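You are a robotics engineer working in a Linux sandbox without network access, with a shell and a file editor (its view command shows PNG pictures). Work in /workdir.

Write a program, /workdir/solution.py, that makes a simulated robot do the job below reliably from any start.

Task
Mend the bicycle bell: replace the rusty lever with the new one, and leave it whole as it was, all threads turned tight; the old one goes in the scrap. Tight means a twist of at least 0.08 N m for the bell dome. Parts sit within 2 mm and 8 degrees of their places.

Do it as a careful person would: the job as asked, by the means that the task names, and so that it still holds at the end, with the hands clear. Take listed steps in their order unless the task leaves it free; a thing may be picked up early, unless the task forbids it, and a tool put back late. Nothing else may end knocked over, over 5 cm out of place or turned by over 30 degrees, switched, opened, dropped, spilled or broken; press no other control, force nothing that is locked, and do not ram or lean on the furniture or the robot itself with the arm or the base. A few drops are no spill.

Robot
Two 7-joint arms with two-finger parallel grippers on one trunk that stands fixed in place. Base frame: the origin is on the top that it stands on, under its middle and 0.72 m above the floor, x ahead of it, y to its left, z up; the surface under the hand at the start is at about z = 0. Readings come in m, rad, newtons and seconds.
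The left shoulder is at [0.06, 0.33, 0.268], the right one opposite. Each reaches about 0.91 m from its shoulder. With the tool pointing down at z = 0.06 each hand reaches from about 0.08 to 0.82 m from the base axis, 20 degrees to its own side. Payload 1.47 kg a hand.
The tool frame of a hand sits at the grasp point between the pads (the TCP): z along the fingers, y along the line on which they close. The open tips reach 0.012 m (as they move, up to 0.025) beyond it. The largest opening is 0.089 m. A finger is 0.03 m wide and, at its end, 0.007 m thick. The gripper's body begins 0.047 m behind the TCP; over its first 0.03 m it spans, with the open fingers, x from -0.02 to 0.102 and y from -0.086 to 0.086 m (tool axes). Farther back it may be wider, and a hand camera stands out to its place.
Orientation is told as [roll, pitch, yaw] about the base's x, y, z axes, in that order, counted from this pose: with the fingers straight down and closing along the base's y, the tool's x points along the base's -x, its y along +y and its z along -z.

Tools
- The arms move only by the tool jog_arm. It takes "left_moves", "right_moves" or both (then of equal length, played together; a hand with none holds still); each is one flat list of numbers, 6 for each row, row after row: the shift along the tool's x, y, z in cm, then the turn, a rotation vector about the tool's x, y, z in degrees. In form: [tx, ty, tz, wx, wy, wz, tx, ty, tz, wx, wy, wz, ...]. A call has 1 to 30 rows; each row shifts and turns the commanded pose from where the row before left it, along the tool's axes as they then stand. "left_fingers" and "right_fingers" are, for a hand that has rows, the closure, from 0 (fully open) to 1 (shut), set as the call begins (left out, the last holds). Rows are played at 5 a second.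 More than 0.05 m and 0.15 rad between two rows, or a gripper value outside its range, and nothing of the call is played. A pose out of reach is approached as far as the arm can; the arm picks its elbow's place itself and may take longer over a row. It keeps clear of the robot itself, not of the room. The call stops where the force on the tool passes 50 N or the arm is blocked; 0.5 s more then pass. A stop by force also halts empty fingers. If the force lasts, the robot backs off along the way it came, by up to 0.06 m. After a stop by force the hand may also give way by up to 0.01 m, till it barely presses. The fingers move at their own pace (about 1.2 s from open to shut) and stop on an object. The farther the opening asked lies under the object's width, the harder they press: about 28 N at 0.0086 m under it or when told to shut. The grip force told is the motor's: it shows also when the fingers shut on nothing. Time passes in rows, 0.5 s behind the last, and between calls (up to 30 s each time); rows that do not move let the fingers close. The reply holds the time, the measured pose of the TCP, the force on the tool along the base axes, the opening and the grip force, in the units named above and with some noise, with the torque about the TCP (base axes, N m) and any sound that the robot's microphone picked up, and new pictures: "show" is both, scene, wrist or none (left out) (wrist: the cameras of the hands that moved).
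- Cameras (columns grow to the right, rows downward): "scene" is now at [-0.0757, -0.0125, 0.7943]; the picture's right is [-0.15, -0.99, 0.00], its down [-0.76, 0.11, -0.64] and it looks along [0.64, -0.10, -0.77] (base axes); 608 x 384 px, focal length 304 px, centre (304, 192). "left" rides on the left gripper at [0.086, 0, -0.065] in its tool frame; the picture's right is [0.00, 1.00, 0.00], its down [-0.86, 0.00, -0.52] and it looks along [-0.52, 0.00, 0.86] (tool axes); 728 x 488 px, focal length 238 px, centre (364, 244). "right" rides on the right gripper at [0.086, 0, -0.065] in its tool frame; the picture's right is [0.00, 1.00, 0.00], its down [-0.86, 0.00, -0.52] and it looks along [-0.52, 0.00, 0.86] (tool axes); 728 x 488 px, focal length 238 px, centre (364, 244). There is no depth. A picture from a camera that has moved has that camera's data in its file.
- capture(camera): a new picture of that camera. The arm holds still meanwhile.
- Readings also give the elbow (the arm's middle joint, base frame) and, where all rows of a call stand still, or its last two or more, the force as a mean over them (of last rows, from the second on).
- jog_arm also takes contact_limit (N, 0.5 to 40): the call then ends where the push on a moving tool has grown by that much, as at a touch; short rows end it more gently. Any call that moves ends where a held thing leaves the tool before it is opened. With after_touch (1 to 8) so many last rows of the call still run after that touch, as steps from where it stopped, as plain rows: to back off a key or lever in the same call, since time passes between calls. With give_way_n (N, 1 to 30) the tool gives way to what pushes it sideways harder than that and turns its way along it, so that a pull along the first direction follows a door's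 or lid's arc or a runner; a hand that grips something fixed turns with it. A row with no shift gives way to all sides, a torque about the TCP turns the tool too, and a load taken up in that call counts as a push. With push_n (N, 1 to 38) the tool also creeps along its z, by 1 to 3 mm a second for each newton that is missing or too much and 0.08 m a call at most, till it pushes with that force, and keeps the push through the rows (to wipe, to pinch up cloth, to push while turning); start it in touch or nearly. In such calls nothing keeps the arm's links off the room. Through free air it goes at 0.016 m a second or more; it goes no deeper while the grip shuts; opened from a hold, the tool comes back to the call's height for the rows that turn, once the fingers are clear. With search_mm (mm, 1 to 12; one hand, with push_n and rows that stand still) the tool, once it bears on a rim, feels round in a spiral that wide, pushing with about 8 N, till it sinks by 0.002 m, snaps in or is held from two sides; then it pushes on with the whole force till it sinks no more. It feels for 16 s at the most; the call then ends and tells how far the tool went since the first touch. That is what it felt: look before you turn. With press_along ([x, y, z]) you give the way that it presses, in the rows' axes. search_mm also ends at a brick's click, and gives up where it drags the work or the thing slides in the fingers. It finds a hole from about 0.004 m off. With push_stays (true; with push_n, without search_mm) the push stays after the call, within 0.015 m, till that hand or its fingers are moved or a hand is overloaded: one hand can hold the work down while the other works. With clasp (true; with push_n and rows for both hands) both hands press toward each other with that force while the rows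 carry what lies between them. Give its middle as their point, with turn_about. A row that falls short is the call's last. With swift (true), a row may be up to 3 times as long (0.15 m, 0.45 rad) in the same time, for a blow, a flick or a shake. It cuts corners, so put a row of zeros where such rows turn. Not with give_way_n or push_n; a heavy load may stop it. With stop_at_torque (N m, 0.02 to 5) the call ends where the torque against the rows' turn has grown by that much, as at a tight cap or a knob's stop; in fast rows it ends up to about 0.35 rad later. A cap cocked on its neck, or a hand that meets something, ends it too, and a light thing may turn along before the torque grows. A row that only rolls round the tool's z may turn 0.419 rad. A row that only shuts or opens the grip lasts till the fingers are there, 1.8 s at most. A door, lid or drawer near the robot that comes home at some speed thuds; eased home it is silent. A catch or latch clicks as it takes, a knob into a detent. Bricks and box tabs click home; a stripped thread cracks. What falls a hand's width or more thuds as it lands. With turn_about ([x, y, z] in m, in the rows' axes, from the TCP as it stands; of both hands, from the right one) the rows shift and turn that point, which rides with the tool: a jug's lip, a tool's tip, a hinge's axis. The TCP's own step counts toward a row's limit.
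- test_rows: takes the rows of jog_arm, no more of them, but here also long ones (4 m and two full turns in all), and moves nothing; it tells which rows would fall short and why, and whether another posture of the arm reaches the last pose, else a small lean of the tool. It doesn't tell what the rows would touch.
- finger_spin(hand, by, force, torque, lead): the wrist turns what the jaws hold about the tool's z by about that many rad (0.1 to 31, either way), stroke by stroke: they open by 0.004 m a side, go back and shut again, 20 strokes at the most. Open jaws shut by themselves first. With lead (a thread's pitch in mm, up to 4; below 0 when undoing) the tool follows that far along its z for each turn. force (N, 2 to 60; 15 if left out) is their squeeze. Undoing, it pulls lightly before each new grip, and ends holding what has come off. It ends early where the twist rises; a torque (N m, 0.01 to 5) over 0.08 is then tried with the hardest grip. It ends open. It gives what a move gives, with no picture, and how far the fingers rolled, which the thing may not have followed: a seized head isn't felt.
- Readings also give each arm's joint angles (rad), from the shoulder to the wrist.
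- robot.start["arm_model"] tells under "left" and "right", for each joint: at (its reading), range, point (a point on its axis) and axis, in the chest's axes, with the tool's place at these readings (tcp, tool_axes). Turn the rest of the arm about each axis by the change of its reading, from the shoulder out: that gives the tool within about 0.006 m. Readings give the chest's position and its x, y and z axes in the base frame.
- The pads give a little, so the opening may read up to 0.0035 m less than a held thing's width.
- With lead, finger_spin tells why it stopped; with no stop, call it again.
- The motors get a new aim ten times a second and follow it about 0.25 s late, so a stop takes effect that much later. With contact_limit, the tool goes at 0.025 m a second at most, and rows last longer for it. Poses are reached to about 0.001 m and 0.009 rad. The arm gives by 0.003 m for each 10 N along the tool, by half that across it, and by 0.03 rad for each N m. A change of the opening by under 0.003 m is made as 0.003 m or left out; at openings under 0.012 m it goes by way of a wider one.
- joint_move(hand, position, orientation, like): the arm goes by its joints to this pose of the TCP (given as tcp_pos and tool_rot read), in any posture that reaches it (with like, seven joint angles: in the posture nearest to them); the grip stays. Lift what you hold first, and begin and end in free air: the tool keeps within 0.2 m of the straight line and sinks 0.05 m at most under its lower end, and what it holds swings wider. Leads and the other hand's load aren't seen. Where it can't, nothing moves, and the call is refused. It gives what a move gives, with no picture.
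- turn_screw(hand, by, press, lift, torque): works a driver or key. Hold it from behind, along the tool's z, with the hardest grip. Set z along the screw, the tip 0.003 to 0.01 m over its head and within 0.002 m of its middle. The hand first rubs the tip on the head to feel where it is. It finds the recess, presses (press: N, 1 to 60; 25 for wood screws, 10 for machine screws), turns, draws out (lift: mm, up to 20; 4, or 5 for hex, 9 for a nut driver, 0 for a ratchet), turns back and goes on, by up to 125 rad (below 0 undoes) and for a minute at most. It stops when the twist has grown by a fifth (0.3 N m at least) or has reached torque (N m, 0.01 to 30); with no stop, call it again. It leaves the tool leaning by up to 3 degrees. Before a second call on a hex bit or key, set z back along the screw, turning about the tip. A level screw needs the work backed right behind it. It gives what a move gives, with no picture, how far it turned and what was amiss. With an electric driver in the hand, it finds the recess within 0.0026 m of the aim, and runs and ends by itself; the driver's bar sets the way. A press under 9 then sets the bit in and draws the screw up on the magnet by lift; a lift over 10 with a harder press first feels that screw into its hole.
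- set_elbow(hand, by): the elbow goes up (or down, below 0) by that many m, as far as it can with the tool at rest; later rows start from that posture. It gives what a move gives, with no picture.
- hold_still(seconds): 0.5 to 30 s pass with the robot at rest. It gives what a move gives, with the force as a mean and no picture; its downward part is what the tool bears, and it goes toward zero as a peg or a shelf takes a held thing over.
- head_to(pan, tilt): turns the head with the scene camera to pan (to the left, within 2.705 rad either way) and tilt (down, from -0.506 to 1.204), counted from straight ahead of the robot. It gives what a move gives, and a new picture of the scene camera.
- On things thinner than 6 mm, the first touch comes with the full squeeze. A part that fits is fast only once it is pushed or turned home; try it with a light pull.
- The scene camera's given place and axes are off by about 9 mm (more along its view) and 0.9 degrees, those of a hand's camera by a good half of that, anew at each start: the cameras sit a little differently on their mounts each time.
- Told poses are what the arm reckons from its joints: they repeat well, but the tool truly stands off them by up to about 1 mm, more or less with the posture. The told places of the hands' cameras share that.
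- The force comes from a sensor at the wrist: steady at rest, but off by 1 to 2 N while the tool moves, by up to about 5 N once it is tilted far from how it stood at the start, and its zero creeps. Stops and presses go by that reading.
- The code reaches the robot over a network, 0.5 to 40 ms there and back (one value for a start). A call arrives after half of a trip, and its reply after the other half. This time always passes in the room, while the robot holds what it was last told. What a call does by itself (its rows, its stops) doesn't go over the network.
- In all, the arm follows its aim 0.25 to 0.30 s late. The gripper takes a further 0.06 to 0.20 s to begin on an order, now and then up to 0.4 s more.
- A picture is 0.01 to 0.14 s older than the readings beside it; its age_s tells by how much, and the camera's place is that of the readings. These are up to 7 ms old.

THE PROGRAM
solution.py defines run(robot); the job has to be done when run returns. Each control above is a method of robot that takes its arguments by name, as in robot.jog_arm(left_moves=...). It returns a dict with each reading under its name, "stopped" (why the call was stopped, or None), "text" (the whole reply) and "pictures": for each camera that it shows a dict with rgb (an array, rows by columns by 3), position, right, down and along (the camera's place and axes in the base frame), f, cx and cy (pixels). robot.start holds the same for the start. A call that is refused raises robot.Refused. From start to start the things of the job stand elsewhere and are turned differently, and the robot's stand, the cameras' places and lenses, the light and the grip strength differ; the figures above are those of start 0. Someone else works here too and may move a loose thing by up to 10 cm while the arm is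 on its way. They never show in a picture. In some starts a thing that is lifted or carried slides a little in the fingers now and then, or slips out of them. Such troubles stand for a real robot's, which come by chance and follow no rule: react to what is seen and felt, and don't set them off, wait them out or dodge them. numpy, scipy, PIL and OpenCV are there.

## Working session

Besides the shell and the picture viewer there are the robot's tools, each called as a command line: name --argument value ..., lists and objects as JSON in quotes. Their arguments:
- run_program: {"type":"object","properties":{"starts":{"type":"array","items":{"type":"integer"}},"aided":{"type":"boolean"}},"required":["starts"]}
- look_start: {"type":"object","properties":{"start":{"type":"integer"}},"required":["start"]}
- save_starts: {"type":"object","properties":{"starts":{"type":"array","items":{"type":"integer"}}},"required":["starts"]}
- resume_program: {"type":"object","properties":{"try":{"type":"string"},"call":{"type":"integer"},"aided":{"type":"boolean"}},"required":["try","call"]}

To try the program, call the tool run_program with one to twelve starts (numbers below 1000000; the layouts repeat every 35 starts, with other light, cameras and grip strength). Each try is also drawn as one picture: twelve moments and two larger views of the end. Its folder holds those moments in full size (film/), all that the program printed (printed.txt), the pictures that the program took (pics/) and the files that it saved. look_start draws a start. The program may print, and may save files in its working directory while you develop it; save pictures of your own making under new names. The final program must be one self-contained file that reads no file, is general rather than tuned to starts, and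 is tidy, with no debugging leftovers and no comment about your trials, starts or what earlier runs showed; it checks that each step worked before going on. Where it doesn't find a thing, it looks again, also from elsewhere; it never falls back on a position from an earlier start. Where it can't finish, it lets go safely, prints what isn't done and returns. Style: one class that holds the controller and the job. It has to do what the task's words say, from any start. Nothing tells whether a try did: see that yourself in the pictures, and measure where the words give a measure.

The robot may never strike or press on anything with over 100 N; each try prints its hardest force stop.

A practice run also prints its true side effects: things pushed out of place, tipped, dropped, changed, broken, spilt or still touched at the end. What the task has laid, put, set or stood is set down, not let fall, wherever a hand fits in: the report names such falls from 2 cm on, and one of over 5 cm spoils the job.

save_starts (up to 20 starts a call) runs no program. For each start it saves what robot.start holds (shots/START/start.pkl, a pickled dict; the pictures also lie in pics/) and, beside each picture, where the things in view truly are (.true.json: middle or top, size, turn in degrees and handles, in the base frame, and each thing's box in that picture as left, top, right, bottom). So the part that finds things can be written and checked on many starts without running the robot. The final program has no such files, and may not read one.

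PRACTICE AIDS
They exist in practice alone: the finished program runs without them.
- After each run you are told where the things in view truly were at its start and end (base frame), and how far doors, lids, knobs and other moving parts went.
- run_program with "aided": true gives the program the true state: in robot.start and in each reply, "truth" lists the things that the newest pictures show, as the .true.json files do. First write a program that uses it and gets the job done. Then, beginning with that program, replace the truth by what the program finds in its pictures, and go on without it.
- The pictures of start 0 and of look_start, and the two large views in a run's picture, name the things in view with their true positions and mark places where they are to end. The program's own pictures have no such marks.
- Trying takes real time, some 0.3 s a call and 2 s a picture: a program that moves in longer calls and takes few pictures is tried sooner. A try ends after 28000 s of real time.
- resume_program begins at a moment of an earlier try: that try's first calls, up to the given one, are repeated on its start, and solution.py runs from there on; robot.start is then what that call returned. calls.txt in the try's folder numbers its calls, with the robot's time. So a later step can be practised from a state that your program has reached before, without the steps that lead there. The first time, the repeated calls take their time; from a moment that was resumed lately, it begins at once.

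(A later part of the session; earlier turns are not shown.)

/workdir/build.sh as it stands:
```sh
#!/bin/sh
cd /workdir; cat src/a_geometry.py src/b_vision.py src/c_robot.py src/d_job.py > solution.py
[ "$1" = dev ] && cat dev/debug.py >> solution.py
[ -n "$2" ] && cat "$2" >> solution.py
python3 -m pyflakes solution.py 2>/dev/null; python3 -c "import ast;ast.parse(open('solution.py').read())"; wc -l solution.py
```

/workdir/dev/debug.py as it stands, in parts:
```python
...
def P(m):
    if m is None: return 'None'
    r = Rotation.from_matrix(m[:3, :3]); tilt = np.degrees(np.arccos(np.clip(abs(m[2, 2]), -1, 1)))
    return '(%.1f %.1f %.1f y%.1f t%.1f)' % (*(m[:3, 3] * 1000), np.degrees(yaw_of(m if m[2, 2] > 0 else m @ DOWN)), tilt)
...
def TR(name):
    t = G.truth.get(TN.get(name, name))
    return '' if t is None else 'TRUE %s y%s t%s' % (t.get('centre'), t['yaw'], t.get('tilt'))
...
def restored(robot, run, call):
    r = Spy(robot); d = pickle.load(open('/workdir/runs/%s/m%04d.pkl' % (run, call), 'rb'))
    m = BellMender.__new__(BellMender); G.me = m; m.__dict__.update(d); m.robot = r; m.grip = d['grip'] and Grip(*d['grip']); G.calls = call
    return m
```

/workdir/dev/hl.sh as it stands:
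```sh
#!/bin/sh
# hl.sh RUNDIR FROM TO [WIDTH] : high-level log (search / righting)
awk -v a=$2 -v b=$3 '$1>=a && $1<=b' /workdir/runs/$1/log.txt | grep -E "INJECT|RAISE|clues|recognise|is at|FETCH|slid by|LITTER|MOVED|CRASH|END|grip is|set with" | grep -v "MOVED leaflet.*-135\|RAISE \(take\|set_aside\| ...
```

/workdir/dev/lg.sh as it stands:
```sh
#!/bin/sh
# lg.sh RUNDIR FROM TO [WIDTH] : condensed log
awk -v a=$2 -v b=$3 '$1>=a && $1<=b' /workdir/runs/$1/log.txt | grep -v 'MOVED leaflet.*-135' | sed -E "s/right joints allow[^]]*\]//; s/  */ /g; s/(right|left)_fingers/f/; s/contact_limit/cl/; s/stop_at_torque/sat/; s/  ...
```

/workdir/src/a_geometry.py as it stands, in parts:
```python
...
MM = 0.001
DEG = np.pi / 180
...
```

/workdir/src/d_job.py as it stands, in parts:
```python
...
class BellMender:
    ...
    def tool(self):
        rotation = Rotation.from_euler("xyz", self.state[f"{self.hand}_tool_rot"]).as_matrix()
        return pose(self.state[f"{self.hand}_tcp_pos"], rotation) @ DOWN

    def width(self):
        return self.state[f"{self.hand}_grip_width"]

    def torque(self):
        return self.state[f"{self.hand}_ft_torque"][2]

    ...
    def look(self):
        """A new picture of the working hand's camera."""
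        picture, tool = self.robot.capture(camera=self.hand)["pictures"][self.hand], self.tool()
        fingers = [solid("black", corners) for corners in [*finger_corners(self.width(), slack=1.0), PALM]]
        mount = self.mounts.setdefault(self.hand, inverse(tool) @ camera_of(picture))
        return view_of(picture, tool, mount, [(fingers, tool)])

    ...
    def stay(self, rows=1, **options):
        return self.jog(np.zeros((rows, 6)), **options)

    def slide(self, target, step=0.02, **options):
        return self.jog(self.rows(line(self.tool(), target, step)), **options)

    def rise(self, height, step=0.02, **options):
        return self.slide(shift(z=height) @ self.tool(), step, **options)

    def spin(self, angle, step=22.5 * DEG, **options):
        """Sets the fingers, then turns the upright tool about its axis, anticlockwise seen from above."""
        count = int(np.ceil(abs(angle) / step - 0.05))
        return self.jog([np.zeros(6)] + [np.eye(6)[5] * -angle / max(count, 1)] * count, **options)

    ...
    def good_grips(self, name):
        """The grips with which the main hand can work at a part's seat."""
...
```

run_program --starts '[37,41,62,61,54,42,84,40,47,51,52,53]' --aided true

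```text
start 37: the program ran to its end; ended at 436 s after 283 calls; force stops 0; side effects: none; picture: runs/036_start37/film.png
truly, at the start (base frame, m): new lever middle [0.538, 0.091, 0.007], turned -49.0 degrees; bell dome middle [0.509, 0.269, 0.084], turned 45.0 degrees; rusty lever middle [0.525, 0.245, 0.073], turned 45.0 degrees; bikebell scrap top [0.686, 0.46, 0.004], turned 45.0 degrees; leaflet middle [0.365, 0.476, 0.133], turned 58.0 degrees; scrap middle [0.686, 0.46, 0.012], turned 45.0 degrees
truly, at the end (base frame, m): new lever middle [0.525, 0.245, 0.073], turned 45.0 degrees; bell dome middle [0.509, 0.269, 0.084], turned 47.0 degrees; rusty lever middle [0.686, 0.459, 0.011], turned -21.0 degrees; bikebell scrap top [0.686, 0.46, 0.004], turned 45.0 degrees; leaflet middle [0.365, 0.476, 0.133], turned 58.0 degrees; scrap middle [0.686, 0.46, 0.012], turned 45.0 degrees
The bell is mended and the rusty lever is in the scrap.

start 41: the program ran to its end; ended at 567 s after 391 calls; force stops 0; side effects: none; picture: runs/036_start41/film.png
truly, at the start (base frame, m): new lever middle [0.632, 0.147, 0.007], turned -18.0 degrees; bell dome middle [0.509, 0.269, 0.084], turned 45.0 degrees; rusty lever middle [0.525, 0.245, 0.073], turned 45.0 degrees; bikebell scrap top [0.686, 0.46, 0.004], turned 45.0 degrees; leaflet middle [0.368, 0.444, 0.133], turned 55.0 degrees; scrap middle [0.686, 0.46, 0.012], turned 45.0 degrees
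truly, at the end (base frame, m): new lever middle [0.524, 0.245, 0.073], turned 45.0 degrees; bell dome middle [0.509, 0.269, 0.084], turned 78.0 degrees; rusty lever middle [0.685, 0.461, 0.011], turned 69.0 degrees; bikebell scrap top [0.686, 0.46, 0.004], turned 45.0 degrees; leaflet middle [0.368, 0.444, 0.133], turned 55.0 degrees; scrap middle [0.686, 0.46, 0.012], turned 45.0 degrees
Mishap: the dome slipped out of the fingers.
Mishap: the dome slipped out of the fingers.
The bell is mended and the rusty lever is in the scrap.

start 62: the program ran to its end; ended at 543 s after 353 calls; force stops 0; side effects: none; picture: runs/036_start62/film.png
truly, at the start (base frame, m): new lever middle [0.551, -0.063, 0.007], turned 119.0 degrees; bell dome middle [0.438, 0.127, 0.084], turned 45.0 degrees; rusty lever middle [0.454, 0.104, 0.073], turned 45.0 degrees; bikebell scrap top [0.615, 0.318, 0.004], turned 45.0 degrees; leaflet middle [0.212, 0.237, 0.133], turned 43.0 degrees; scrap middle [0.615, 0.318, 0.012], turned 45.0 degrees
truly, at the end (base frame, m): new lever middle [0.454, 0.103, 0.073], turned 45.0 degrees; bell dome middle [0.438, 0.127, 0.084], turned 48.0 degrees; rusty lever middle [0.615, 0.318, 0.011], turned 76.0 degrees; bikebell scrap top [0.615, 0.318, 0.004], turned 45.0 degrees; leaflet middle [0.227, 0.227, 0.133], turned 45.0 degrees; scrap middle [0.615, 0.318, 0.012], turned 45.0 degrees
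The bell is mended and the rusty lever is in the scrap.

start 61: the program ran to its end; ended at 479 s after 324 calls; force stops 0; side effects: none; picture: runs/036_start61/film.png
truly, at the start (base frame, m): new lever middle [0.588, 0.032, 0.007], turned 127.0 degrees; bell dome middle [0.45, -0.07, 0.084], turned 0.0 degrees; rusty lever middle [0.444, -0.098, 0.073], turned 0.0 degrees; bikebell scrap top [0.71, -0.06, 0.004], turned 0.0 degrees; leaflet middle [0.574, 0.243, 0.133], turned -9.0 degrees
truly, at the end (base frame, m): new lever middle [0.444, -0.098, 0.073], turned -1.0 degrees; bell dome middle [0.45, -0.07, 0.084], turned 1.0 degrees; rusty lever middle [0.71, -0.06, 0.011], turned -7.0 degrees; bikebell scrap top [0.71, -0.06, 0.004], turned 0.0 degrees; scrap middle [0.71, -0.06, 0.012], turned 0.0 degrees; leaflet middle [0.35, 0.551, 0.133], turned 180.0 degrees; leaflet middle [0.574, 0.243, 0.133], turned -9.0 degrees
Mishap: the dome slipped out of the fingers.
The bell is mended and the rusty lever is in the scrap.

start 54: the program ran to its end; ended at 434 s after 282 calls; force stops 0; side effects: none; picture: runs/036_start54/film.png
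truly, at the start (base frame, m): new lever middle [0.457, -0.208, 0.007], turned -174.0 degrees; bell dome middle [0.55, -0.07, 0.084], turned 0.0 degrees; rusty lever middle [0.544, -0.098, 0.073], turned 0.0 degrees; bikebell scrap top [0.567, -0.191, 0.004], turned 118.0 degrees; scrap middle [0.567, -0.191, 0.012], turned 118.0 degrees; leaflet middle [0.69, 0.13, 0.133], turned -13.0 degrees
truly, at the end (base frame, m): new lever middle [0.544, -0.098, 0.073], turned -1.0 degrees; bell dome middle [0.55, -0.07, 0.084], turned -26.0 degrees; rusty lever middle [0.567, -0.19, 0.011], turned -11.0 degrees; bikebell scrap top [0.567, -0.191, 0.004], turned 118.0 degrees; scrap middle [0.567, -0.191, 0.012], turned 118.0 degrees; leaflet middle [0.69, 0.13, 0.133], turned -13.0 degrees
The bell is mended and the rusty lever is in the scrap.

start 42: the program ran to its end; ended at 501 s after 331 calls; force stops 0; side effects: none; picture: runs/036_start42/film.png
truly, at the start (base frame, m): new lever middle [0.587, -0.165, 0.007], turned 2.0 degrees; bell dome middle [0.55, -0.07, 0.084], turned 0.0 degrees; rusty lever middle [0.544, -0.098, 0.073], turned 0.0 degrees; bikebell scrap top [0.81, -0.06, 0.004], turned 0.0 degrees; leaflet middle [0.644, 0.254, 0.133], turned 8.0 degrees
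truly, at the end (base frame, m): new lever middle [0.544, -0.098, 0.073], turned 0.0 degrees; bell dome middle [0.55, -0.07, 0.084], turned 9.0 degrees; rusty lever middle [0.813, -0.059, 0.011], turned -10.0 degrees; bikebell scrap top [0.81, -0.06, 0.004], turned 0.0 degrees; scrap middle [0.81, -0.06, 0.012], turned 0.0 degrees; leaflet middle [0.644, 0.254, 0.133], turned 8.0 degrees
Mishap: the fingers did not get hold of the new lever.
The bell is mended and the rusty lever is in the scrap.

start 84: the program ran to its end; ended at 733 s after 483 calls; force stops 0; side effects: none; picture: runs/036_start84/film.png
truly, at the start (base frame, m): new lever middle [0.11, -0.175, 0.007], turned 134.0 degrees; bell dome middle [0.28, -0.3, 0.084], turned -90.0 degrees; rusty lever middle [0.252, -0.294, 0.073], turned -90.0 degrees; bikebell scrap top [0.29, -0.56, 0.004], turned -90.0 degrees; leaflet middle [0.539, -0.274, 0.133], turned -75.0 degrees; scrap middle [0.29, -0.56, 0.012], turned -90.0 degrees
truly, at the end (base frame, m): new lever middle [0.252, -0.294, 0.073], turned -90.0 degrees; bell dome middle [0.28, -0.3, 0.084], turned -87.0 degrees; rusty lever middle [0.289, -0.559, 0.011], turned -152.0 degrees; bikebell scrap top [0.29, -0.56, 0.004], turned -90.0 degrees; leaflet middle [0.539, -0.274, 0.133], turned -75.0 degrees; scrap middle [0.29, -0.56, 0.012], turned -90.0 degrees
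Mishap: the fingers did not get hold of the striker.
Mishap: the striker slipped out of the fingers.
The bell is mended and the rusty lever is in the scrap.

start 40: the program ran to its end; ended at 430 s after 284 calls; force stops 0; side effects: none; picture: runs/036_start40/film.png
truly, at the start (base frame, m): new lever middle [0.559, -0.186, 0.007], turned 148.0 degrees; bell dome middle [0.55, -0.07, 0.084], turned 0.0 degrees; rusty lever middle [0.544, -0.098, 0.073], turned 0.0 degrees; bikebell scrap top [0.81, -0.06, 0.004], turned 0.0 degrees; leaflet middle [0.626, 0.211, 0.133], turned -14.0 degrees
truly, at the end (base frame, m): new lever middle [0.544, -0.098, 0.073], turned 0.0 degrees; bell dome middle [0.55, -0.07, 0.084], turned 9.0 degrees; rusty lever middle [0.814, -0.06, 0.011], turned -12.0 degrees; bikebell scrap top [0.81, -0.06, 0.004], turned 0.0 degrees; leaflet middle [0.626, 0.211, 0.133], turned -14.0 degrees; scrap middle [0.81, -0.06, 0.012], turned 0.0 degrees
The bell is mended and the rusty lever is in the scrap.

start 47: the program ran to its end; ended at 1716 s after 1100 calls; force stops 0; side effects: bikebell dome is still touched; picture: runs/036_start47/film.png
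truly, at the start (base frame, m): new lever middle [0.379, 0.0, 0.007], turned 48.0 degrees; bell dome middle [0.55, -0.07, 0.084], turned 0.0 degrees; rusty lever middle [0.544, -0.098, 0.073], turned 0.0 degrees; bikebell scrap top [0.81, -0.06, 0.004], turned 0.0 degrees; leaflet middle [0.64, 0.242, 0.133], turned -4.0 degrees
truly, at the end (base frame, m): new lever middle [0.379, 0.0, 0.007], turned 48.0 degrees; bell dome middle [0.55, -0.07, 0.086], turned 7.0 degrees; rusty lever middle [0.544, -0.098, 0.073], turned 0.0 degrees; bikebell scrap top [0.81, -0.06, 0.004], turned 0.0 degrees; scrap middle [0.81, -0.06, 0.012], turned 0.0 degrees; leaflet middle [0.64, 0.242, 0.133], turned -4.0 degrees
Mishap: the dome slipped out of the fingers.
Mishap: the dome does not come off.
Mishap: the dome does not come off.
Mishap: the dome does not come off.
Mishap: the dome does not come off.
Mishap: the dome does not come off.
CRASH KeyError('too many calls')

start 51: the program ran to its end; ended at 417 s after 279 calls; force stops 0; side effects: none; picture: runs/036_start51/film.png
truly, at the start (base frame, m): new lever middle [0.299, 0.052, 0.007], turned -108.0 degrees; bell dome middle [0.55, -0.07, 0.084], turned 0.0 degrees; rusty lever middle [0.544, -0.098, 0.073], turned 0.0 degrees; bikebell scrap top [0.81, -0.06, 0.004], turned 0.0 degrees; leaflet middle [0.652, 0.216, 0.133], turned -10.0 degrees; leaflet middle [0.45, 0.551, 0.133], turned 180.0 degrees
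truly, at the end (base frame, m): new lever middle [0.545, -0.098, 0.073], turned 0.0 degrees; bell dome middle [0.55, -0.07, 0.084], turned 8.0 degrees; rusty lever middle [0.813, -0.059, 0.011], turned -11.0 degrees; bikebell scrap top [0.81, -0.06, 0.004], turned 0.0 degrees; scrap middle [0.81, -0.06, 0.012], turned 0.0 degrees; leaflet middle [0.652, 0.216, 0.133], turned -10.0 degrees
The bell is mended and the rusty lever is in the scrap.

start 52: the program ran to its end; ended at 476 s after 323 calls; force stops 0; side effects: none; picture: runs/036_start52/film.png
truly, at the start (base frame, m): new lever middle [0.6, -0.18, 0.007], turned 43.0 degrees; bell dome middle [0.55, -0.07, 0.084], turned 0.0 degrees; rusty lever middle [0.544, -0.098, 0.073], turned 0.0 degrees; bikebell scrap top [0.81, -0.06, 0.004], turned 0.0 degrees; leaflet middle [0.626, 0.248, 0.133], turned -2.0 degrees
truly, at the end (base frame, m): new lever middle [0.544, -0.098, 0.073], turned 0.0 degrees; bell dome middle [0.55, -0.07, 0.084], turned 13.0 degrees; rusty lever middle [0.814, -0.058, 0.011], turned -12.0 degrees; bikebell scrap top [0.81, -0.06, 0.004], turned 0.0 degrees; scrap middle [0.81, -0.06, 0.012], turned 0.0 degrees; leaflet middle [0.626, 0.248, 0.133], turned -2.0 degrees
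Mishap: the dome slipped out of the fingers.
The bell is mended and the rusty lever is in the scrap.

start 53: the program ran to its end; ended at 505 s after 317 calls; force stops 0; side effects: none; picture: runs/036_start53/film.png
truly, at the start (base frame, m): new lever middle [0.675, -0.181, 0.007], turned -119.0 degrees; bell dome middle [0.55, -0.07, 0.084], turned 0.0 degrees; rusty lever middle [0.544, -0.098, 0.073], turned 0.0 degrees; bikebell scrap top [0.81, -0.06, 0.004], turned 0.0 degrees; leaflet middle [0.674, 0.148, 0.133], turned 3.0 degrees
truly, at the end (base frame, m): new lever middle [0.544, -0.098, 0.073], turned 0.0 degrees; bell dome middle [0.55, -0.07, 0.084], turned -28.0 degrees; rusty lever middle [0.813, -0.059, 0.011], turned -10.0 degrees; bikebell scrap top [0.81, -0.06, 0.004], turned 0.0 degrees; leaflet middle [0.674, 0.148, 0.133], turned 3.0 degrees; scrap middle [0.81, -0.06, 0.012], turned 0.0 degrees
Mishap: the dome does not go onto its pin.
The bell is mended and the rusty lever is in the scrap.
```

```bash
cd /workdir; sh dev/lg.sh 036_start47 58 135 200 | grep -v "^ *[0-9]* [0-9.]* ~" | grep -v "look v" | sed -n 1,95p
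```

```text
 58 92.8 . r 4 {cl: 2.5} (550.1 -70.4 96.6 y-65.0 t0.2) F [0. 0.1 0.] Tz 0.03 w57.5 STOP 4  
 59 94.7 . r 5 {f: 0.24} (549.6 -70.7 96.3 y-155.1 t0.4) F [0.1 0. 0.1] Tz 0.01 w68.0 
 60 95.5 . r 1 (551.0 -69.9 96.4 y-155.0 t0.3) F [-0.2 0.3 -0.2] Tz 0.01 w68.0 
 61 97.6 . r 5 {f: 0.47} (549.6 -69.4 96.7 y-64.9 t0.2) F [-2.4 0. 0.2] Tz 0.01 w57.5 
 62 98.9 . r 4 {cl: 2.5} (549.6 -69.4 96.7 y-65.0 t0.2) F [-3.2 0.6 -0.2] Tz -0.02 w57.5 STOP 4  
 63 100.8 . r 5 {f: 0.24} (551.2 -69.8 96.5 y-155.1 t0.4) F [-0.2 0. -0.1] Tz 0.01 w68.0 
 64 101.6 . r 1 (550.3 -69.5 96.5 y-155.3 t0.2) F [0.1 0.3 0.2] Tz 0.01 w67.5 
 65 103.8 . r 5 {f: 0.47} (550.3 -70.5 97.0 y-65.2 t0.2) F [2.2 -0.8 -0.3] Tz 0.01 w57.5 
 66 105.1 . r 4 {cl: 2.5} (550.3 -70.5 97.0 y-65.3 t0.2) F [0.2 -0.7 -0.2] Tz 0.04 w57.5 STOP 4  
 67 106.9 . r 5 {f: 0.24} (549.8 -70.1 97.4 y-155.1 t0.3) F [-0.1 0. -0.2] Tz 0.02 w67.5 
 68 107.7 . r 1 (550.2 -70.6 94.9 y-155.1 t0.3) F [0.2 -0.2 -0.5] Tz 0.03 w67.5 
 69 109.9 . r 5 {f: 0.47} (550.0 -69.6 96.2 y-64.6 t0.2) F [-2.8 -1.3 3.2] Tz -0.02 w57.5 
 70 111.2 . r 4 {cl: 2.5} (550.0 -69.6 96.2 y-64.9 t0.2) F [-1. 0. 0.] Tz -0.01 w57.5 STOP 4  
 71 113.2 . r 5 {f: 0.24} (550.7 -69.9 96.3 y-155.2 t0.0) F [0.2 -0.3 -0.2] Tz 0.01 w67.5 
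 72 115.4 . r 5 {f: 0.47} (549.9 -69.6 96.1 y-65.1 t0.2) F [-0.6 -0.9 0.5] Tz 0.03 w57.5 
 73 116.6 . r 4 {cl: 2.5} (549.9 -69.6 96.1 y-65.3 t0.1) F [-0.9 -0.3 0.1] Tz 0.03 w57.5 STOP 3  
 74 118.5 . r 5 {f: 0.24} (551.2 -70.7 96.6 y-155.3 t0.3) F [0. -0.1 0.2] Tz 0.03 w67.5 
 75 119.3 . r 1 (549.0 -69.4 95.3 y-155.0 t0.4) F [0.4 -0.3 0.5] Tz 0.02 w67.5 
 76 121.5 . r 5 {f: 0.47} (550.2 -70.4 97.0 y-64.7 t0.5) F [1.6 -2.9 1.8] Tz -0.01 w57.5 
 77 122.5 . r 4 {cl: 2.5} (550.1 -70.4 97.0 y-64.4 t0.5) F [3.9 -1.3 -0.3] Tz 0.01 w57.5 STOP 3  
 78 124.3 . r 5 {f: 0.24} (549.4 -69.3 97.0 y-155.6 t0.3) F [-0.2 0.3 0.] Tz 0.02 w67.5 
 79 125.1 . r 1 (549.7 -70.6 95.4 y-155.0 t0.3) F [-0.1 -0.2 0.] Tz 0.02 w67.5 
 80 127.0 . r 5 {f: 0.47} (550.5 -70.4 96.7 y-64.7 t0.1) F [-0.3 -0.3 2.4] Tz 0.0 w57.3 
 81 128.3 . r 4 {cl: 2.5} (550.5 -70.4 96.7 y-64.9 t0.1) F [0.3 -0.2 -0.4] Tz 0.02 w57.3 STOP 4  
 82 130.3 . r 5 {f: 0.24} (550.1 -70.7 96.3 y-155.4 t0.4) F [0.3 -0.1 0.1] Tz 0.01 w67.5 
 83 132.5 . r 5 {f: 0.47} (550.5 -70.4 97.0 y-65.2 t0.3) F [-0.1 0.1 0.8] Tz 0.02 w57.3 
 84 133.5 . r 4 {cl: 2.5} (550.5 -70.3 97.0 y-65.4 t0.4) F [0.1 0.2 0.] Tz 0.0 w57.3 STOP 3  
 85 135.5 . r 5 {f: 0.24} (550.8 -70.9 96.8 y-155.0 t0.3) F [-0.2 0.3 0.] Tz 0.01 w68.5 
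 86 136.2 . r 1 (549.4 -69.6 95.8 y-154.8 t0.4) F [0. 0. 0.3] Tz 0.01 w68.5 
 87 138.2 . r 5 {f: 0.47} (549.9 -69.9 97.5 y-65.0 t0.4) F [1.6 -2.3 2.3] Tz 0.01 w57.3 
 88 139.2 . r 4 {cl: 2.5} (549.9 -69.8 97.6 y-64.8 t0.4) F [1.5 -0.8 0.7] Tz 0.03 w57.3 STOP 3  
 89 141.2 . r 5 {f: 0.24} (549.7 -69.8 98.0 y-155.5 t0.2) F [0.2 0.4 -0.3] Tz 0.02 w68.5 
 90 141.9 . r 1 (550.4 -69.8 95.4 y-154.8 t0.2) F [0. 0.1 -0.3] Tz 0.01 w68.5 
 91 143.9 . r 5 {f: 0.47} (550.1 -69.7 95.9 y-64.9 t0.2) F [0.3 0.6 0.1] Tz 0.01 w57.3 
 92 143.9 MOVED bell dome [0.55, -0.07, 0.086] 4.0 0 -> [0.55, -0.07, 0.09] 4.0 0
 92 145.3 . r 4 {cl: 2.5} (549.9 -70.0 99.9 y-65.1 t0.3) F [-0.3 0. -0.7] Tz 0.01 w57.3 
 93 146.6 . r 8 {cl: 10} (550.1 -69.7 118.9 y-65.1 t0.3) F [-0.3 0.2 -0.4] Tz 0.01 w47.5 STOP 5 : the held thing left the tool; the commanded pose is now the measured one TRUE [0.55, -0.07, 0.086] y6.
 93 146.6 RAISE take the dome slipped out of the fingers
 93 146.6 RAISE set_aside the dome slipped out of the fingers
 93 146.6 RECOVER dome
 94 147.7 . r 1 {f: 0.34} (550.0 -69.7 118.8 y-65.1 t0.3) F [-0.1 0.1 -0.4] Tz 0.01 w58.5 
 95 150.1 . r 9 {cl: 10} (549.9 -69.5 160.7 y-65.1 t0.3) F [0. 0.1 0.] Tz 0.02 w58.5 
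 95 150.1 USE right
 96 150.9 . l 1 (169.8 565.9 450.2 y-115.1 t0.3) F [-0.2 0.3 -0.2] Tz 0.0 w88.7 
 97 151.7 . l joint 0 (169.9 565.9 450.2 y-115.2 t0.2) F [-0.4 0.6 0.] Tz 0.0 w88.7 
 98 153.6 . r 7 (549.9 -68.9 359.5 y-65.1 t0.3) F [-0.4 0.4 -0.3] Tz 0.01 w58.5 
 99 158.7 . r joint 0 (519.3 -86.2 359.5 y72.8 t0.3) F [-0.2 0.1 0.1] Tz 0.02 w58.5 
 99 158.7 SEARCH dome
 99 158.7 INSPECT dome
 101 162.1 . r 11 {f: 0.0} (549.6 -69.3 145.9 y72.9 t0.5) F [-0.7 0.6 0.3] Tz 0.0 w88.7 
 104 164.3 . r 8 {f: 0.0} (550.2 -70.6 146.4 y118.3 t0.1) F [-0.2 -0.3 -0.1] Tz 0.01 w88.7 
 105 166.5 . r 8 {f: 0.0} (550.3 -69.0 145.8 y162.6 t0.2) F [-0.5 0. 0.3] Tz 0.0 w88.7 
 108 168.8 . r 8 {f: 0.0} (550.7 -69.7 146.1 y-152.1 t0.2) F [-0.2 0.1 -0.1] Tz 0.01 w88.7 
 109 170.9 . r 8 {f: 0.0} (549.6 -70.9 146.4 y-107.2 t0.1) F [-0.5 0.4 0.] Tz 0.0 w88.7 
 112 173.2 . r 8 {f: 0.0} (550.3 -69.9 146.0 y-62.1 t0.3) F [-0.3 0.6 -0.1] Tz 0.01 w88.7 
 113 175.4 . r 8 {f: 0.0} (550.4 -69.7 146.4 y-17.1 t0.2) F [0. 0.5 0.3] Tz 0.02 w88.7 
 114 175.4 recognise [9, 10, 11, 12] 0.87 (549.9 -70.2 73.6 y-112.6 t0.6)
 114 175.4 is at (550.2 -70.1 73.6 y-110.1 t0.0) tilt 0 mid (550.2 -70.1 86.3 y0.0 t0.0) True TRUE [0.55, -0.07, 0.086] y6.0 t0
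 114 175.4 -> inspect True
 114 175.4 SET_ASIDE dome
 114 175.4 TAKE dome
 114 175.4 REACH_SEAT dome
 116 179.8 . r 8 {f: 0.24} (550.4 -70.7 157.8 y-63.5 t0.2) F [-0.4 0.8 -0.2] Tz 0.0 w68.0 
 117 181.9 . r 8 {f: 0.24} (550.2 -69.7 158.9 y-110.3 t0.3) F [-0.2 1. 0.] Tz 0.01 w68.0 
 117 181.9 CONFIRM dome
 118 181.9 fit dome v13 share 0.93 (550.2 -70.3 73.3 y-110.1 t0.0) moved [0.2 0.0 -0.3 0.0 0.0 -0.0] TRUE [0.55, -0.07, 0.086] y6.0 t0
 118 181.9 fit dome v13 share 0.92 (550.2 -70.3 73.3 y-110.1 t0.0) moved [0.2 0.0 -0.3 0.0 0.0 -0.0] TRUE [0.55, -0.07, 0.086] y6.0 t0
 118 181.9 -> confirm True
 118 181.9 CLOSE_ON dome
 119 183.1 . r 2 {f: 0.24} (549.7 -70.4 129.2 y-109.8 t0.2) F [-0.9 0.8 0.2] Tz 0.0 w68.0 
 120 185.1 . r 7 {cl: 4} (550.6 -69.6 97.7 y-110.2 t0.3) F [-0.4 0.6 0.2] Tz 0.0 w68.0 
 121 186.2 . r 1 {f: 0.47} (550.5 -69.6 97.9 y-110.2 t0.3) F [-0.9 0.4 0.7] Tz 0.0 w58.0 
 121 186.2 UNSCREW
 122 187.8 . r 3 {f: 0.24} (551.1 -69.5 97.7 y-155.4 t0.3) F [-0.5 0.4 -0.1] Tz 0.01 w68.0 
 123 188.6 . r 1 (550.1 -70.3 96.8 y-155.2 t0.3) F [-0.1 0.5 0.1] Tz 0.01 w68.0 
 124 190.7 . r 5 {f: 0.47} (550.1 -70.1 96.8 y-65.5 t0.2) F [-1.1 0.3 0.7] Tz -0.44 w56.5 
 125 191.8 . r 4 {cl: 2.5} (550.1 -70.2 96.8 y-65.5 t0.2) F [-0.8 0.1 0.3] Tz -0.04 w56.5 STOP 3  
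 126 193.8 . r 5 {f: 0.24} (549.9 -70.6 97.1 y-154.9 t0.3) F [-0.6 0.8 -0.3] Tz 0.0 w67.5 
 127 194.6 . r 1 (550.3 -69.5 96.1 y-154.7 t0.5) F [-0.3 0.4 0.] Tz 0.01 w67.5 
 128 196.5 . r 5 {f: 0.47} (550.0 -70.0 96.1 y-65.6 t0.3) F [-1.4 -0.4 0.6] Tz -0.36 w56.5 
 129 197.7 . r 4 {cl: 2.5} (550.0 -70.0 96.1 y-65.6 t0.4) F [-0.7 0.4 -0.3] Tz -0.31 w56.5 STOP 3  
 130 199.7 . r 5 {f: 0.24} (550.2 -69.7 96.5 y-154.2 t0.3) F [-0.7 1.1 -0.3] Tz 0.01 w67.5 
 131 201.7 . r 5 {f: 0.47} (550.0 -69.8 96.5 y-64.8 t0.3) F [-2.7 -0.3 1.3] Tz -0.41 w56.8 
 132 202.8 . r 4 {cl: 2.5} (549.9 -69.9 96.5 y-64.8 t0.3) F [-0.8 1. -0.2] Tz -0.26 w56.8 STOP 3  
 133 204.5 . r 5 {f: 0.24} (550.6 -70.1 96.4 y-154.8 t0.3) F [-0.6 0.8 0.4] Tz -0.01 w68.0 
 134 206.7 . r 5 {f: 0.47} (549.7 -69.4 97.2 y-65.2 t0.1) F [-4.1 0.6 2.5] Tz -0.67 w56.8 
 135 208.0 . r 4 {cl: 2.5} (549.7 -69.4 97.2 y-65.2 t0.1) F [-1.9 1.6 0.] Tz -0.29 w56.8 STOP 4  
```

```bash
cd /workdir; awk '$1>=124 && $1<=330' runs/036_start47/log.txt | grep "r jog_a 5 {'right_fingers': 0.47" | sed -E 's/.*Tz ([^ ]*) .*/\1/' | tr '\n' ' '; echo; grep MOVED runs/036_start47/log.txt | cut -c1-130 | head; for s in 41 61 52; do echo == $s; sh dev/hl.sh 036_start$s 0 999 170 | grep -v "^[0-9]* clues \(tray\|new lever\)" | grep -v "MOVED bell dome.* 0 -> .* 0$"; done; sh dev/lg.sh 036_start47 40 52 200 | head -20
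```

```text
-0.44 -0.36 -0.41 -0.67 -0.63 -0.36 -0.33 -0.57 -0.28 -0.45 -0.61 -0.32 -0.26 -0.52 -0.37 -0.27 -0.34 -0.41 -0.57 -0.39 -0.3 -0.35 -0.33 -0.31 -0.34 -0.33 -0.34 -0.3 -0.39 -0.34 -0.56 -0.35 -0.47 -0.53 -0.35 -0.36 -0.4 -0.34 -0.47 -0.28 -0.31 -0.35 -0.37 -0.37 -0.62 -0.34 -0.34 -0.46 -0.25 -0.64 
  92  143.9       MOVED bell dome [0.55, -0.07, 0.086] 4.0 0 -> [0.55, -0.07, 0.09] 4.0 0
== 41
94 slid by [0 0 2 0 0 -0] TRUE [0.541,0.159,0.049] y40 t0
153 FETCH new lever
261 clues dome 0.80(556 181 -0 y0 t0) TRUE [0.558,0.184,0.013] y65 t0
276 recognise [43,44,45,46] 0.90 (557 183 -0 y10 t0)
276 is at (557 183 -0 y-67 t0) tilt 0 mid (557 183 12 y0 t0) False TRUE [0.558,0.184,0.013] y65 t0
308 clues dome 0.79(555 186 -0 y0 t0) 0.28(654 476 -0 y0 t0) 0.18(695 435 -0 y0 t0) TRUE [0.557,0.188,0.013] y66 t0
323 recognise [53,54,55,56] 0.90 (556 187 -0 y21 t0)
323 is at (556 187 -0 y-67 t0) tilt 0 mid (556 187 12 y0 t0) False TRUE [0.557,0.188,0.013] y66 t0
391 END real 597 s cpu 35
== 61
94 slid by [-0 -0 2 -0 -0 0] TRUE [0.44,-0.18,0.05] y-145 t0
243 clues dome 0.81(440 -181 -0 y0 t0) 0.25(751 -45 -0 y0 t0) TRUE [0.441,-0.179,0.013] y-150 t0
258 recognise [39,40,41,42] 0.86 (441 -179 -0 y23 t0)
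258 is at (441 -179 -0 y108 t0) tilt 0 mid (441 -179 12 y0 t0) False TRUE [0.441,-0.179,0.013] y-150 t0
324 END real 515 s cpu 32
== 52
146 MOVED rusty lever [0.81,-0.06,0.023] -7 25 -> [0.814,-0.058,0.011] -11 0
238 clues dome 0.82(553 49 -0 y0 t0) TRUE [0.552,0.048,0.013] y12 t0
255 recognise [39,40,41,42] 0.94 (552 47 -0 y17 t0)
255 is at (552 47 -0 y-103 t0) tilt 0 mid (552 47 12 y0 t0) False TRUE [0.552,0.048,0.013] y12 t0
323 END real 519 s cpu 32
 40 65.4 . r 2 (550.1 -69.9 140.9 y-109.8 t0.0) F [0. 0. -0.4] Tz 0.01 w0.0 
 40 65.4 -> feel_dome -0.0001278222880384261
 40 65.4 fit bell v7 share 0.92 (550.2 -70.1 0.0 y-0.1 t0.0) moved [0.0 0.0 0.0 0.0 0.0 0.0] mount [1.7 3.2 -1.4 -0.2 -0.4 0.1] 
 40 65.4 LOCATE tray
 40 65.4 clues tray 0.92(815.1 -60.2 -0.0 y0.0 t0.0) 0.35(736.2 -93.9 0.0 y30.0 t0.0) 0.27(781.9 -124.3 0.0 y150.0 t0.0) TRUE [0.81, -0.06, 0.012] y0.0 t0
 40 65.4 fit tray v3 share 0.91 (814.2 -60.5 -0.0 y-0.5 t0.0) moved [-0.9 -0.3 0.0 0.0 0.0 -0.5] TRUE [0.81, -0.06, 0.012] y0.0 t0
 40 65.4 fit tray v4 share 0.58 (811.7 -60.8 0.0 y0.1 t0.0) moved [-1.7 0.3 0.0 0.0 0.0 0.1] TRUE [0.81, -0.06, 0.012] y0.0 t0
 40 65.4 fit tray v7 share 0.57 (814.5 -58.3 0.0 y1.8 t0.0) moved [4.2 2.5 0.0 0.0 0.0 1.8] TRUE [0.81, -0.06, 0.012] y0.0 t0
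 40 65.4 LOCATE new lever
 40 65.4 clues new lever 0.73(367.5 5.0 0.0 y-60.0 t0.0) 0.34(947.9 -63.0 0.0 y-70.0 t0.0) TRUE [0.379, 0.0, 0.007] y48.0 t0
 40 65.4 fit new lever v7 share 0.84 (368.6 5.3 0.0 y-62.0 t0.0) moved [0.3 1.2 0.0 0.0 0.0 -2.0] TRUE [0.379, 0.0, 0.007] y48.0 t0
 40 65.4 fit new lever v2 share 0.94 (368.7 5.8 0.0 y-62.7 t0.0) moved [0.3 0.1 0.0 0.0 0.0 -2.7] TRUE [0.379, 0.0, 0.007] y48.0 t0
 40 65.4 fit new lever v5 share 0.84 (368.5 5.6 0.0 y-62.6 t0.0) moved [0.7 1.1 0.0 0.0 0.0 -2.6] TRUE [0.379, 0.0, 0.007] y48.0 t0
 40 65.4 place stand (550.2 -70.1 0.0 y-0.1 t0.0) TRUE [0.55, -0.07, 0.084] y0.0 t0
 40 65.4 place striker (550.2 -70.1 66.0 y-0.1 t0.0) 
 40 65.4 place gear (565.5 -73.3 66.0 y168.4 t0.0) 
 40 65.4 place dome (550.2 -70.1 71.3 y-110.1 t0.0) TRUE [0.55, -0.07, 0.084] y0.0 t0
 40 65.4 place rusty lever (541.1 -87.2 66.0 y-110.1 t0.0) TRUE [0.544, -0.098, 0.073] y0.0 t0
 40 65.4 place leaflet (640.6 243.1 -0.1 y-4.6 t0.0) TRUE [0.64, 0.242, 0.133] y-4.0 t0
 40 65.4 place tray (814.2 -60.5 -0.0 y-0.5 t0.0) TRUE [0.81, -0.06, 0.012] y0.0 t0
```

```bash
cd /workdir; ls runs/036_start47/m01[12]*.pkl; sed -n 118,123p runs/036_start47/calls.txt | cut -c1-150; cat > dev/x_stuck.py <<'E'

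def run(robot):
    m = restored(robot, '036_start47', 118); m.state = robot.start
    grip = m.good_grips('dome')[0]
    def T(s): print(s, P(m.tool()), np.round(m.state['right_ft_force'], 1), m.torque(), 'w%.1f' % (m.width() * 1000), m.state['stopped'] and m.state['stopped'][:40], TR('dome'), [x for x in m.state['text'].split('\n') if 'sound' in x or 'hear' in x or 'microph' in x])
    def see(s): T(s); m.look(); print('   ', TR('dome'))
    see('start')
    for k in range(4):
        m.spin(5 * DEG, 2.5 * DEG); T('ccw')
    see('')
    m.stay(opening=grip.opening); m.slide(m.places['dome'] @ grip.tool); m.stay(opening=grip.shut)
    for k in range(5):
        m.spin(-5 * DEG, 2.5 * DEG); T('cw')
    see('')
    for k in range(7):
        m.spin(5 * DEG, 2.5 * DEG); T('ccw')
    see('')
    for k in range(5):
        m.rise(1.5 * MM); T('pull')
    see('')
E
./build.sh dev dev/x_stuck.py
```

```text
runs/036_start47/m0110.pkl
runs/036_start47/m0114.pkl
runs/036_start47/m0118.pkl
118 181.9 s capture
119 183.1 s jog_arm
120 185.1 s jog_arm
121 186.2 s jog_arm
122 187.8 s jog_arm
123 188.6 s jog_arm
1733 solution.py
```

resume_program --try "036_start47" --call 121 --aided true

```text
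start 47: the program ran to its end; ended at 213 s after 29 calls; force stops 0; side effects: bikebell dome is still touched; picture: runs/037_start47/film.png
truly, at the start (base frame, m): new lever middle [0.379, 0.0, 0.007], turned 48.0 degrees; bell dome middle [0.55, -0.07, 0.084], turned 0.0 degrees; rusty lever middle [0.544, -0.098, 0.073], turned 0.0 degrees; bikebell scrap top [0.81, -0.06, 0.004], turned 0.0 degrees; leaflet middle [0.64, 0.242, 0.133], turned -4.0 degrees
truly, at the end (base frame, m): new lever middle [0.379, 0.0, 0.007], turned 48.0 degrees; bell dome middle [0.55, -0.07, 0.093], turned 17.0 degrees; rusty lever middle [0.544, -0.098, 0.073], turned 0.0 degrees; bikebell scrap top [0.81, -0.06, 0.004], turned 0.0 degrees; scrap middle [0.81, -0.06, 0.012], turned 0.0 degrees; leaflet middle [0.64, 0.242, 0.133], turned -4.0 degrees
[]
ccw (550.2 -69.9 97.8 y-91.3 t0.3) [-1.   1.3  0.1] -0.52 w57.3 None TRUE [0.55, -0.07, 0.086] y7.0 t0 []
 (550.2 -69.9 97.8 y-91.3 t0.3) [-1.   1.3  0.1] -0.52 w57.3 None TRUE [0.55, -0.07, 0.086] y7.0 t0 []
    TRUE [0.55, -0.07, 0.086] y7.0 t0
cw (549.9 -70.0 98.8 y-115.1 t0.2) [-0.2  0.6  0.3] 0.02 w58.0 None TRUE [0.55, -0.07, 0.086] y2.0 t0 []
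cw (549.9 -70.0 98.8 y-120.0 t0.2) [-0.5  0.6  0.1] 0.02 w58.0 None TRUE [0.55, -0.07, 0.086] y-3.0 t0 []
cw (549.9 -70.0 98.8 y-125.2 t0.2) [-0.6  0.9  0.2] 0.02 w58.0 None TRUE [0.55, -0.07, 0.086] y-8.0 t0 []
cw (549.9 -70.0 98.8 y-130.0 t0.2) [0.1 0.4 0.2] 0.02 w58.0 None TRUE [0.55, -0.07, 0.086] y-13.0 t0 []
cw (549.9 -70.0 98.8 y-135.1 t0.2) [-0.3  0.4  0.1] 0.01 w58.0 None TRUE [0.55, -0.07, 0.086] y-18.0 t0 []
 (549.9 -70.0 98.8 y-135.1 t0.2) [-0.3  0.4  0.1] 0.01 w58.0 None TRUE [0.55, -0.07, 0.086] y-18.0 t0 []
    TRUE [0.55, -0.07, 0.086] y-18.0 t0
ccw (549.9 -70.0 98.8 y-130.1 t0.1) [-0.3  0.5  0. ] 0.01 w58.0 None TRUE [0.55, -0.07, 0.086] y-13.0 t0 []
ccw (549.9 -70.0 98.8 y-125.2 t0.2) [-0.5  0.7 -0.3] 0.01 w58.0 None TRUE [0.55, -0.07, 0.086] y-8.0 t0 []
ccw (549.9 -70.0 98.8 y-120.3 t0.2) [-0.6  0.2  0. ] 0.01 w58.0 None TRUE [0.55, -0.07, 0.086] y-3.0 t0 []
ccw (549.9 -70.0 98.8 y-115.5 t0.2) [-0.8  0.5  0.1] 0.01 w58.0 None TRUE [0.55, -0.07, 0.086] y2.0 t0 []
ccw (549.8 -69.8 98.8 y-110.4 t0.2) [-0.7  0.6  0.3] 0.01 w58.0 None TRUE [0.55, -0.07, 0.086] y7.0 t0 []
ccw (550.0 -70.2 98.8 y-105.4 t0.2) [-0.3  0.4  0.1] 0.01 w58.0 None TRUE [0.55, -0.07, 0.086] y12.0 t0 []
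ccw (549.8 -69.8 98.8 y-100.3 t0.2) [-0.5  0.5  0.2] 0.01 w58.0 None TRUE [0.55, -0.07, 0.086] y17.0 t0 []
 (549.8 -69.8 98.8 y-100.3 t0.2) [-0.5  0.5  0.2] 0.01 w58.0 None TRUE [0.55, -0.07, 0.086] y17.0 t0 []
    TRUE [0.55, -0.07, 0.086] y17.0 t0
pull (549.9 -69.8 99.6 y-100.3 t0.2) [-0.6  0.5 -0.1] 0.0 w58.0 None TRUE [0.55, -0.07, 0.087] y17.0 t0 []
pull (550.2 -69.6 101.8 y-100.3 t0.2) [ 0.   0.8 -0.5] 0.02 w58.0 None TRUE [0.55, -0.07, 0.089] y17.0 t0 []
pull (550.1 -69.8 102.6 y-100.3 t0.2) [-0.4  0.6 -0.2] 0.02 w58.0 None TRUE [0.55, -0.07, 0.09] y17.0 t0 []
pull (550.2 -69.4 104.6 y-100.3 t0.2) [-0.4  0.7 -0.2] 0.01 w58.0 None TRUE [0.55, -0.07, 0.092] y17.0 t0 []
pull (550.1 -69.6 105.6 y-100.3 t0.2) [-0.8  1.1 -0.5] 0.01 w58.0 None TRUE [0.55, -0.07, 0.093] y17.0 t0 []
 (550.1 -69.6 105.6 y-100.3 t0.2) [-0.8  1.1 -0.5] 0.01 w58.0 None TRUE [0.55, -0.07, 0.093] y17.0 t0 []
    TRUE [0.55, -0.07, 0.093] y17.0 t0
```

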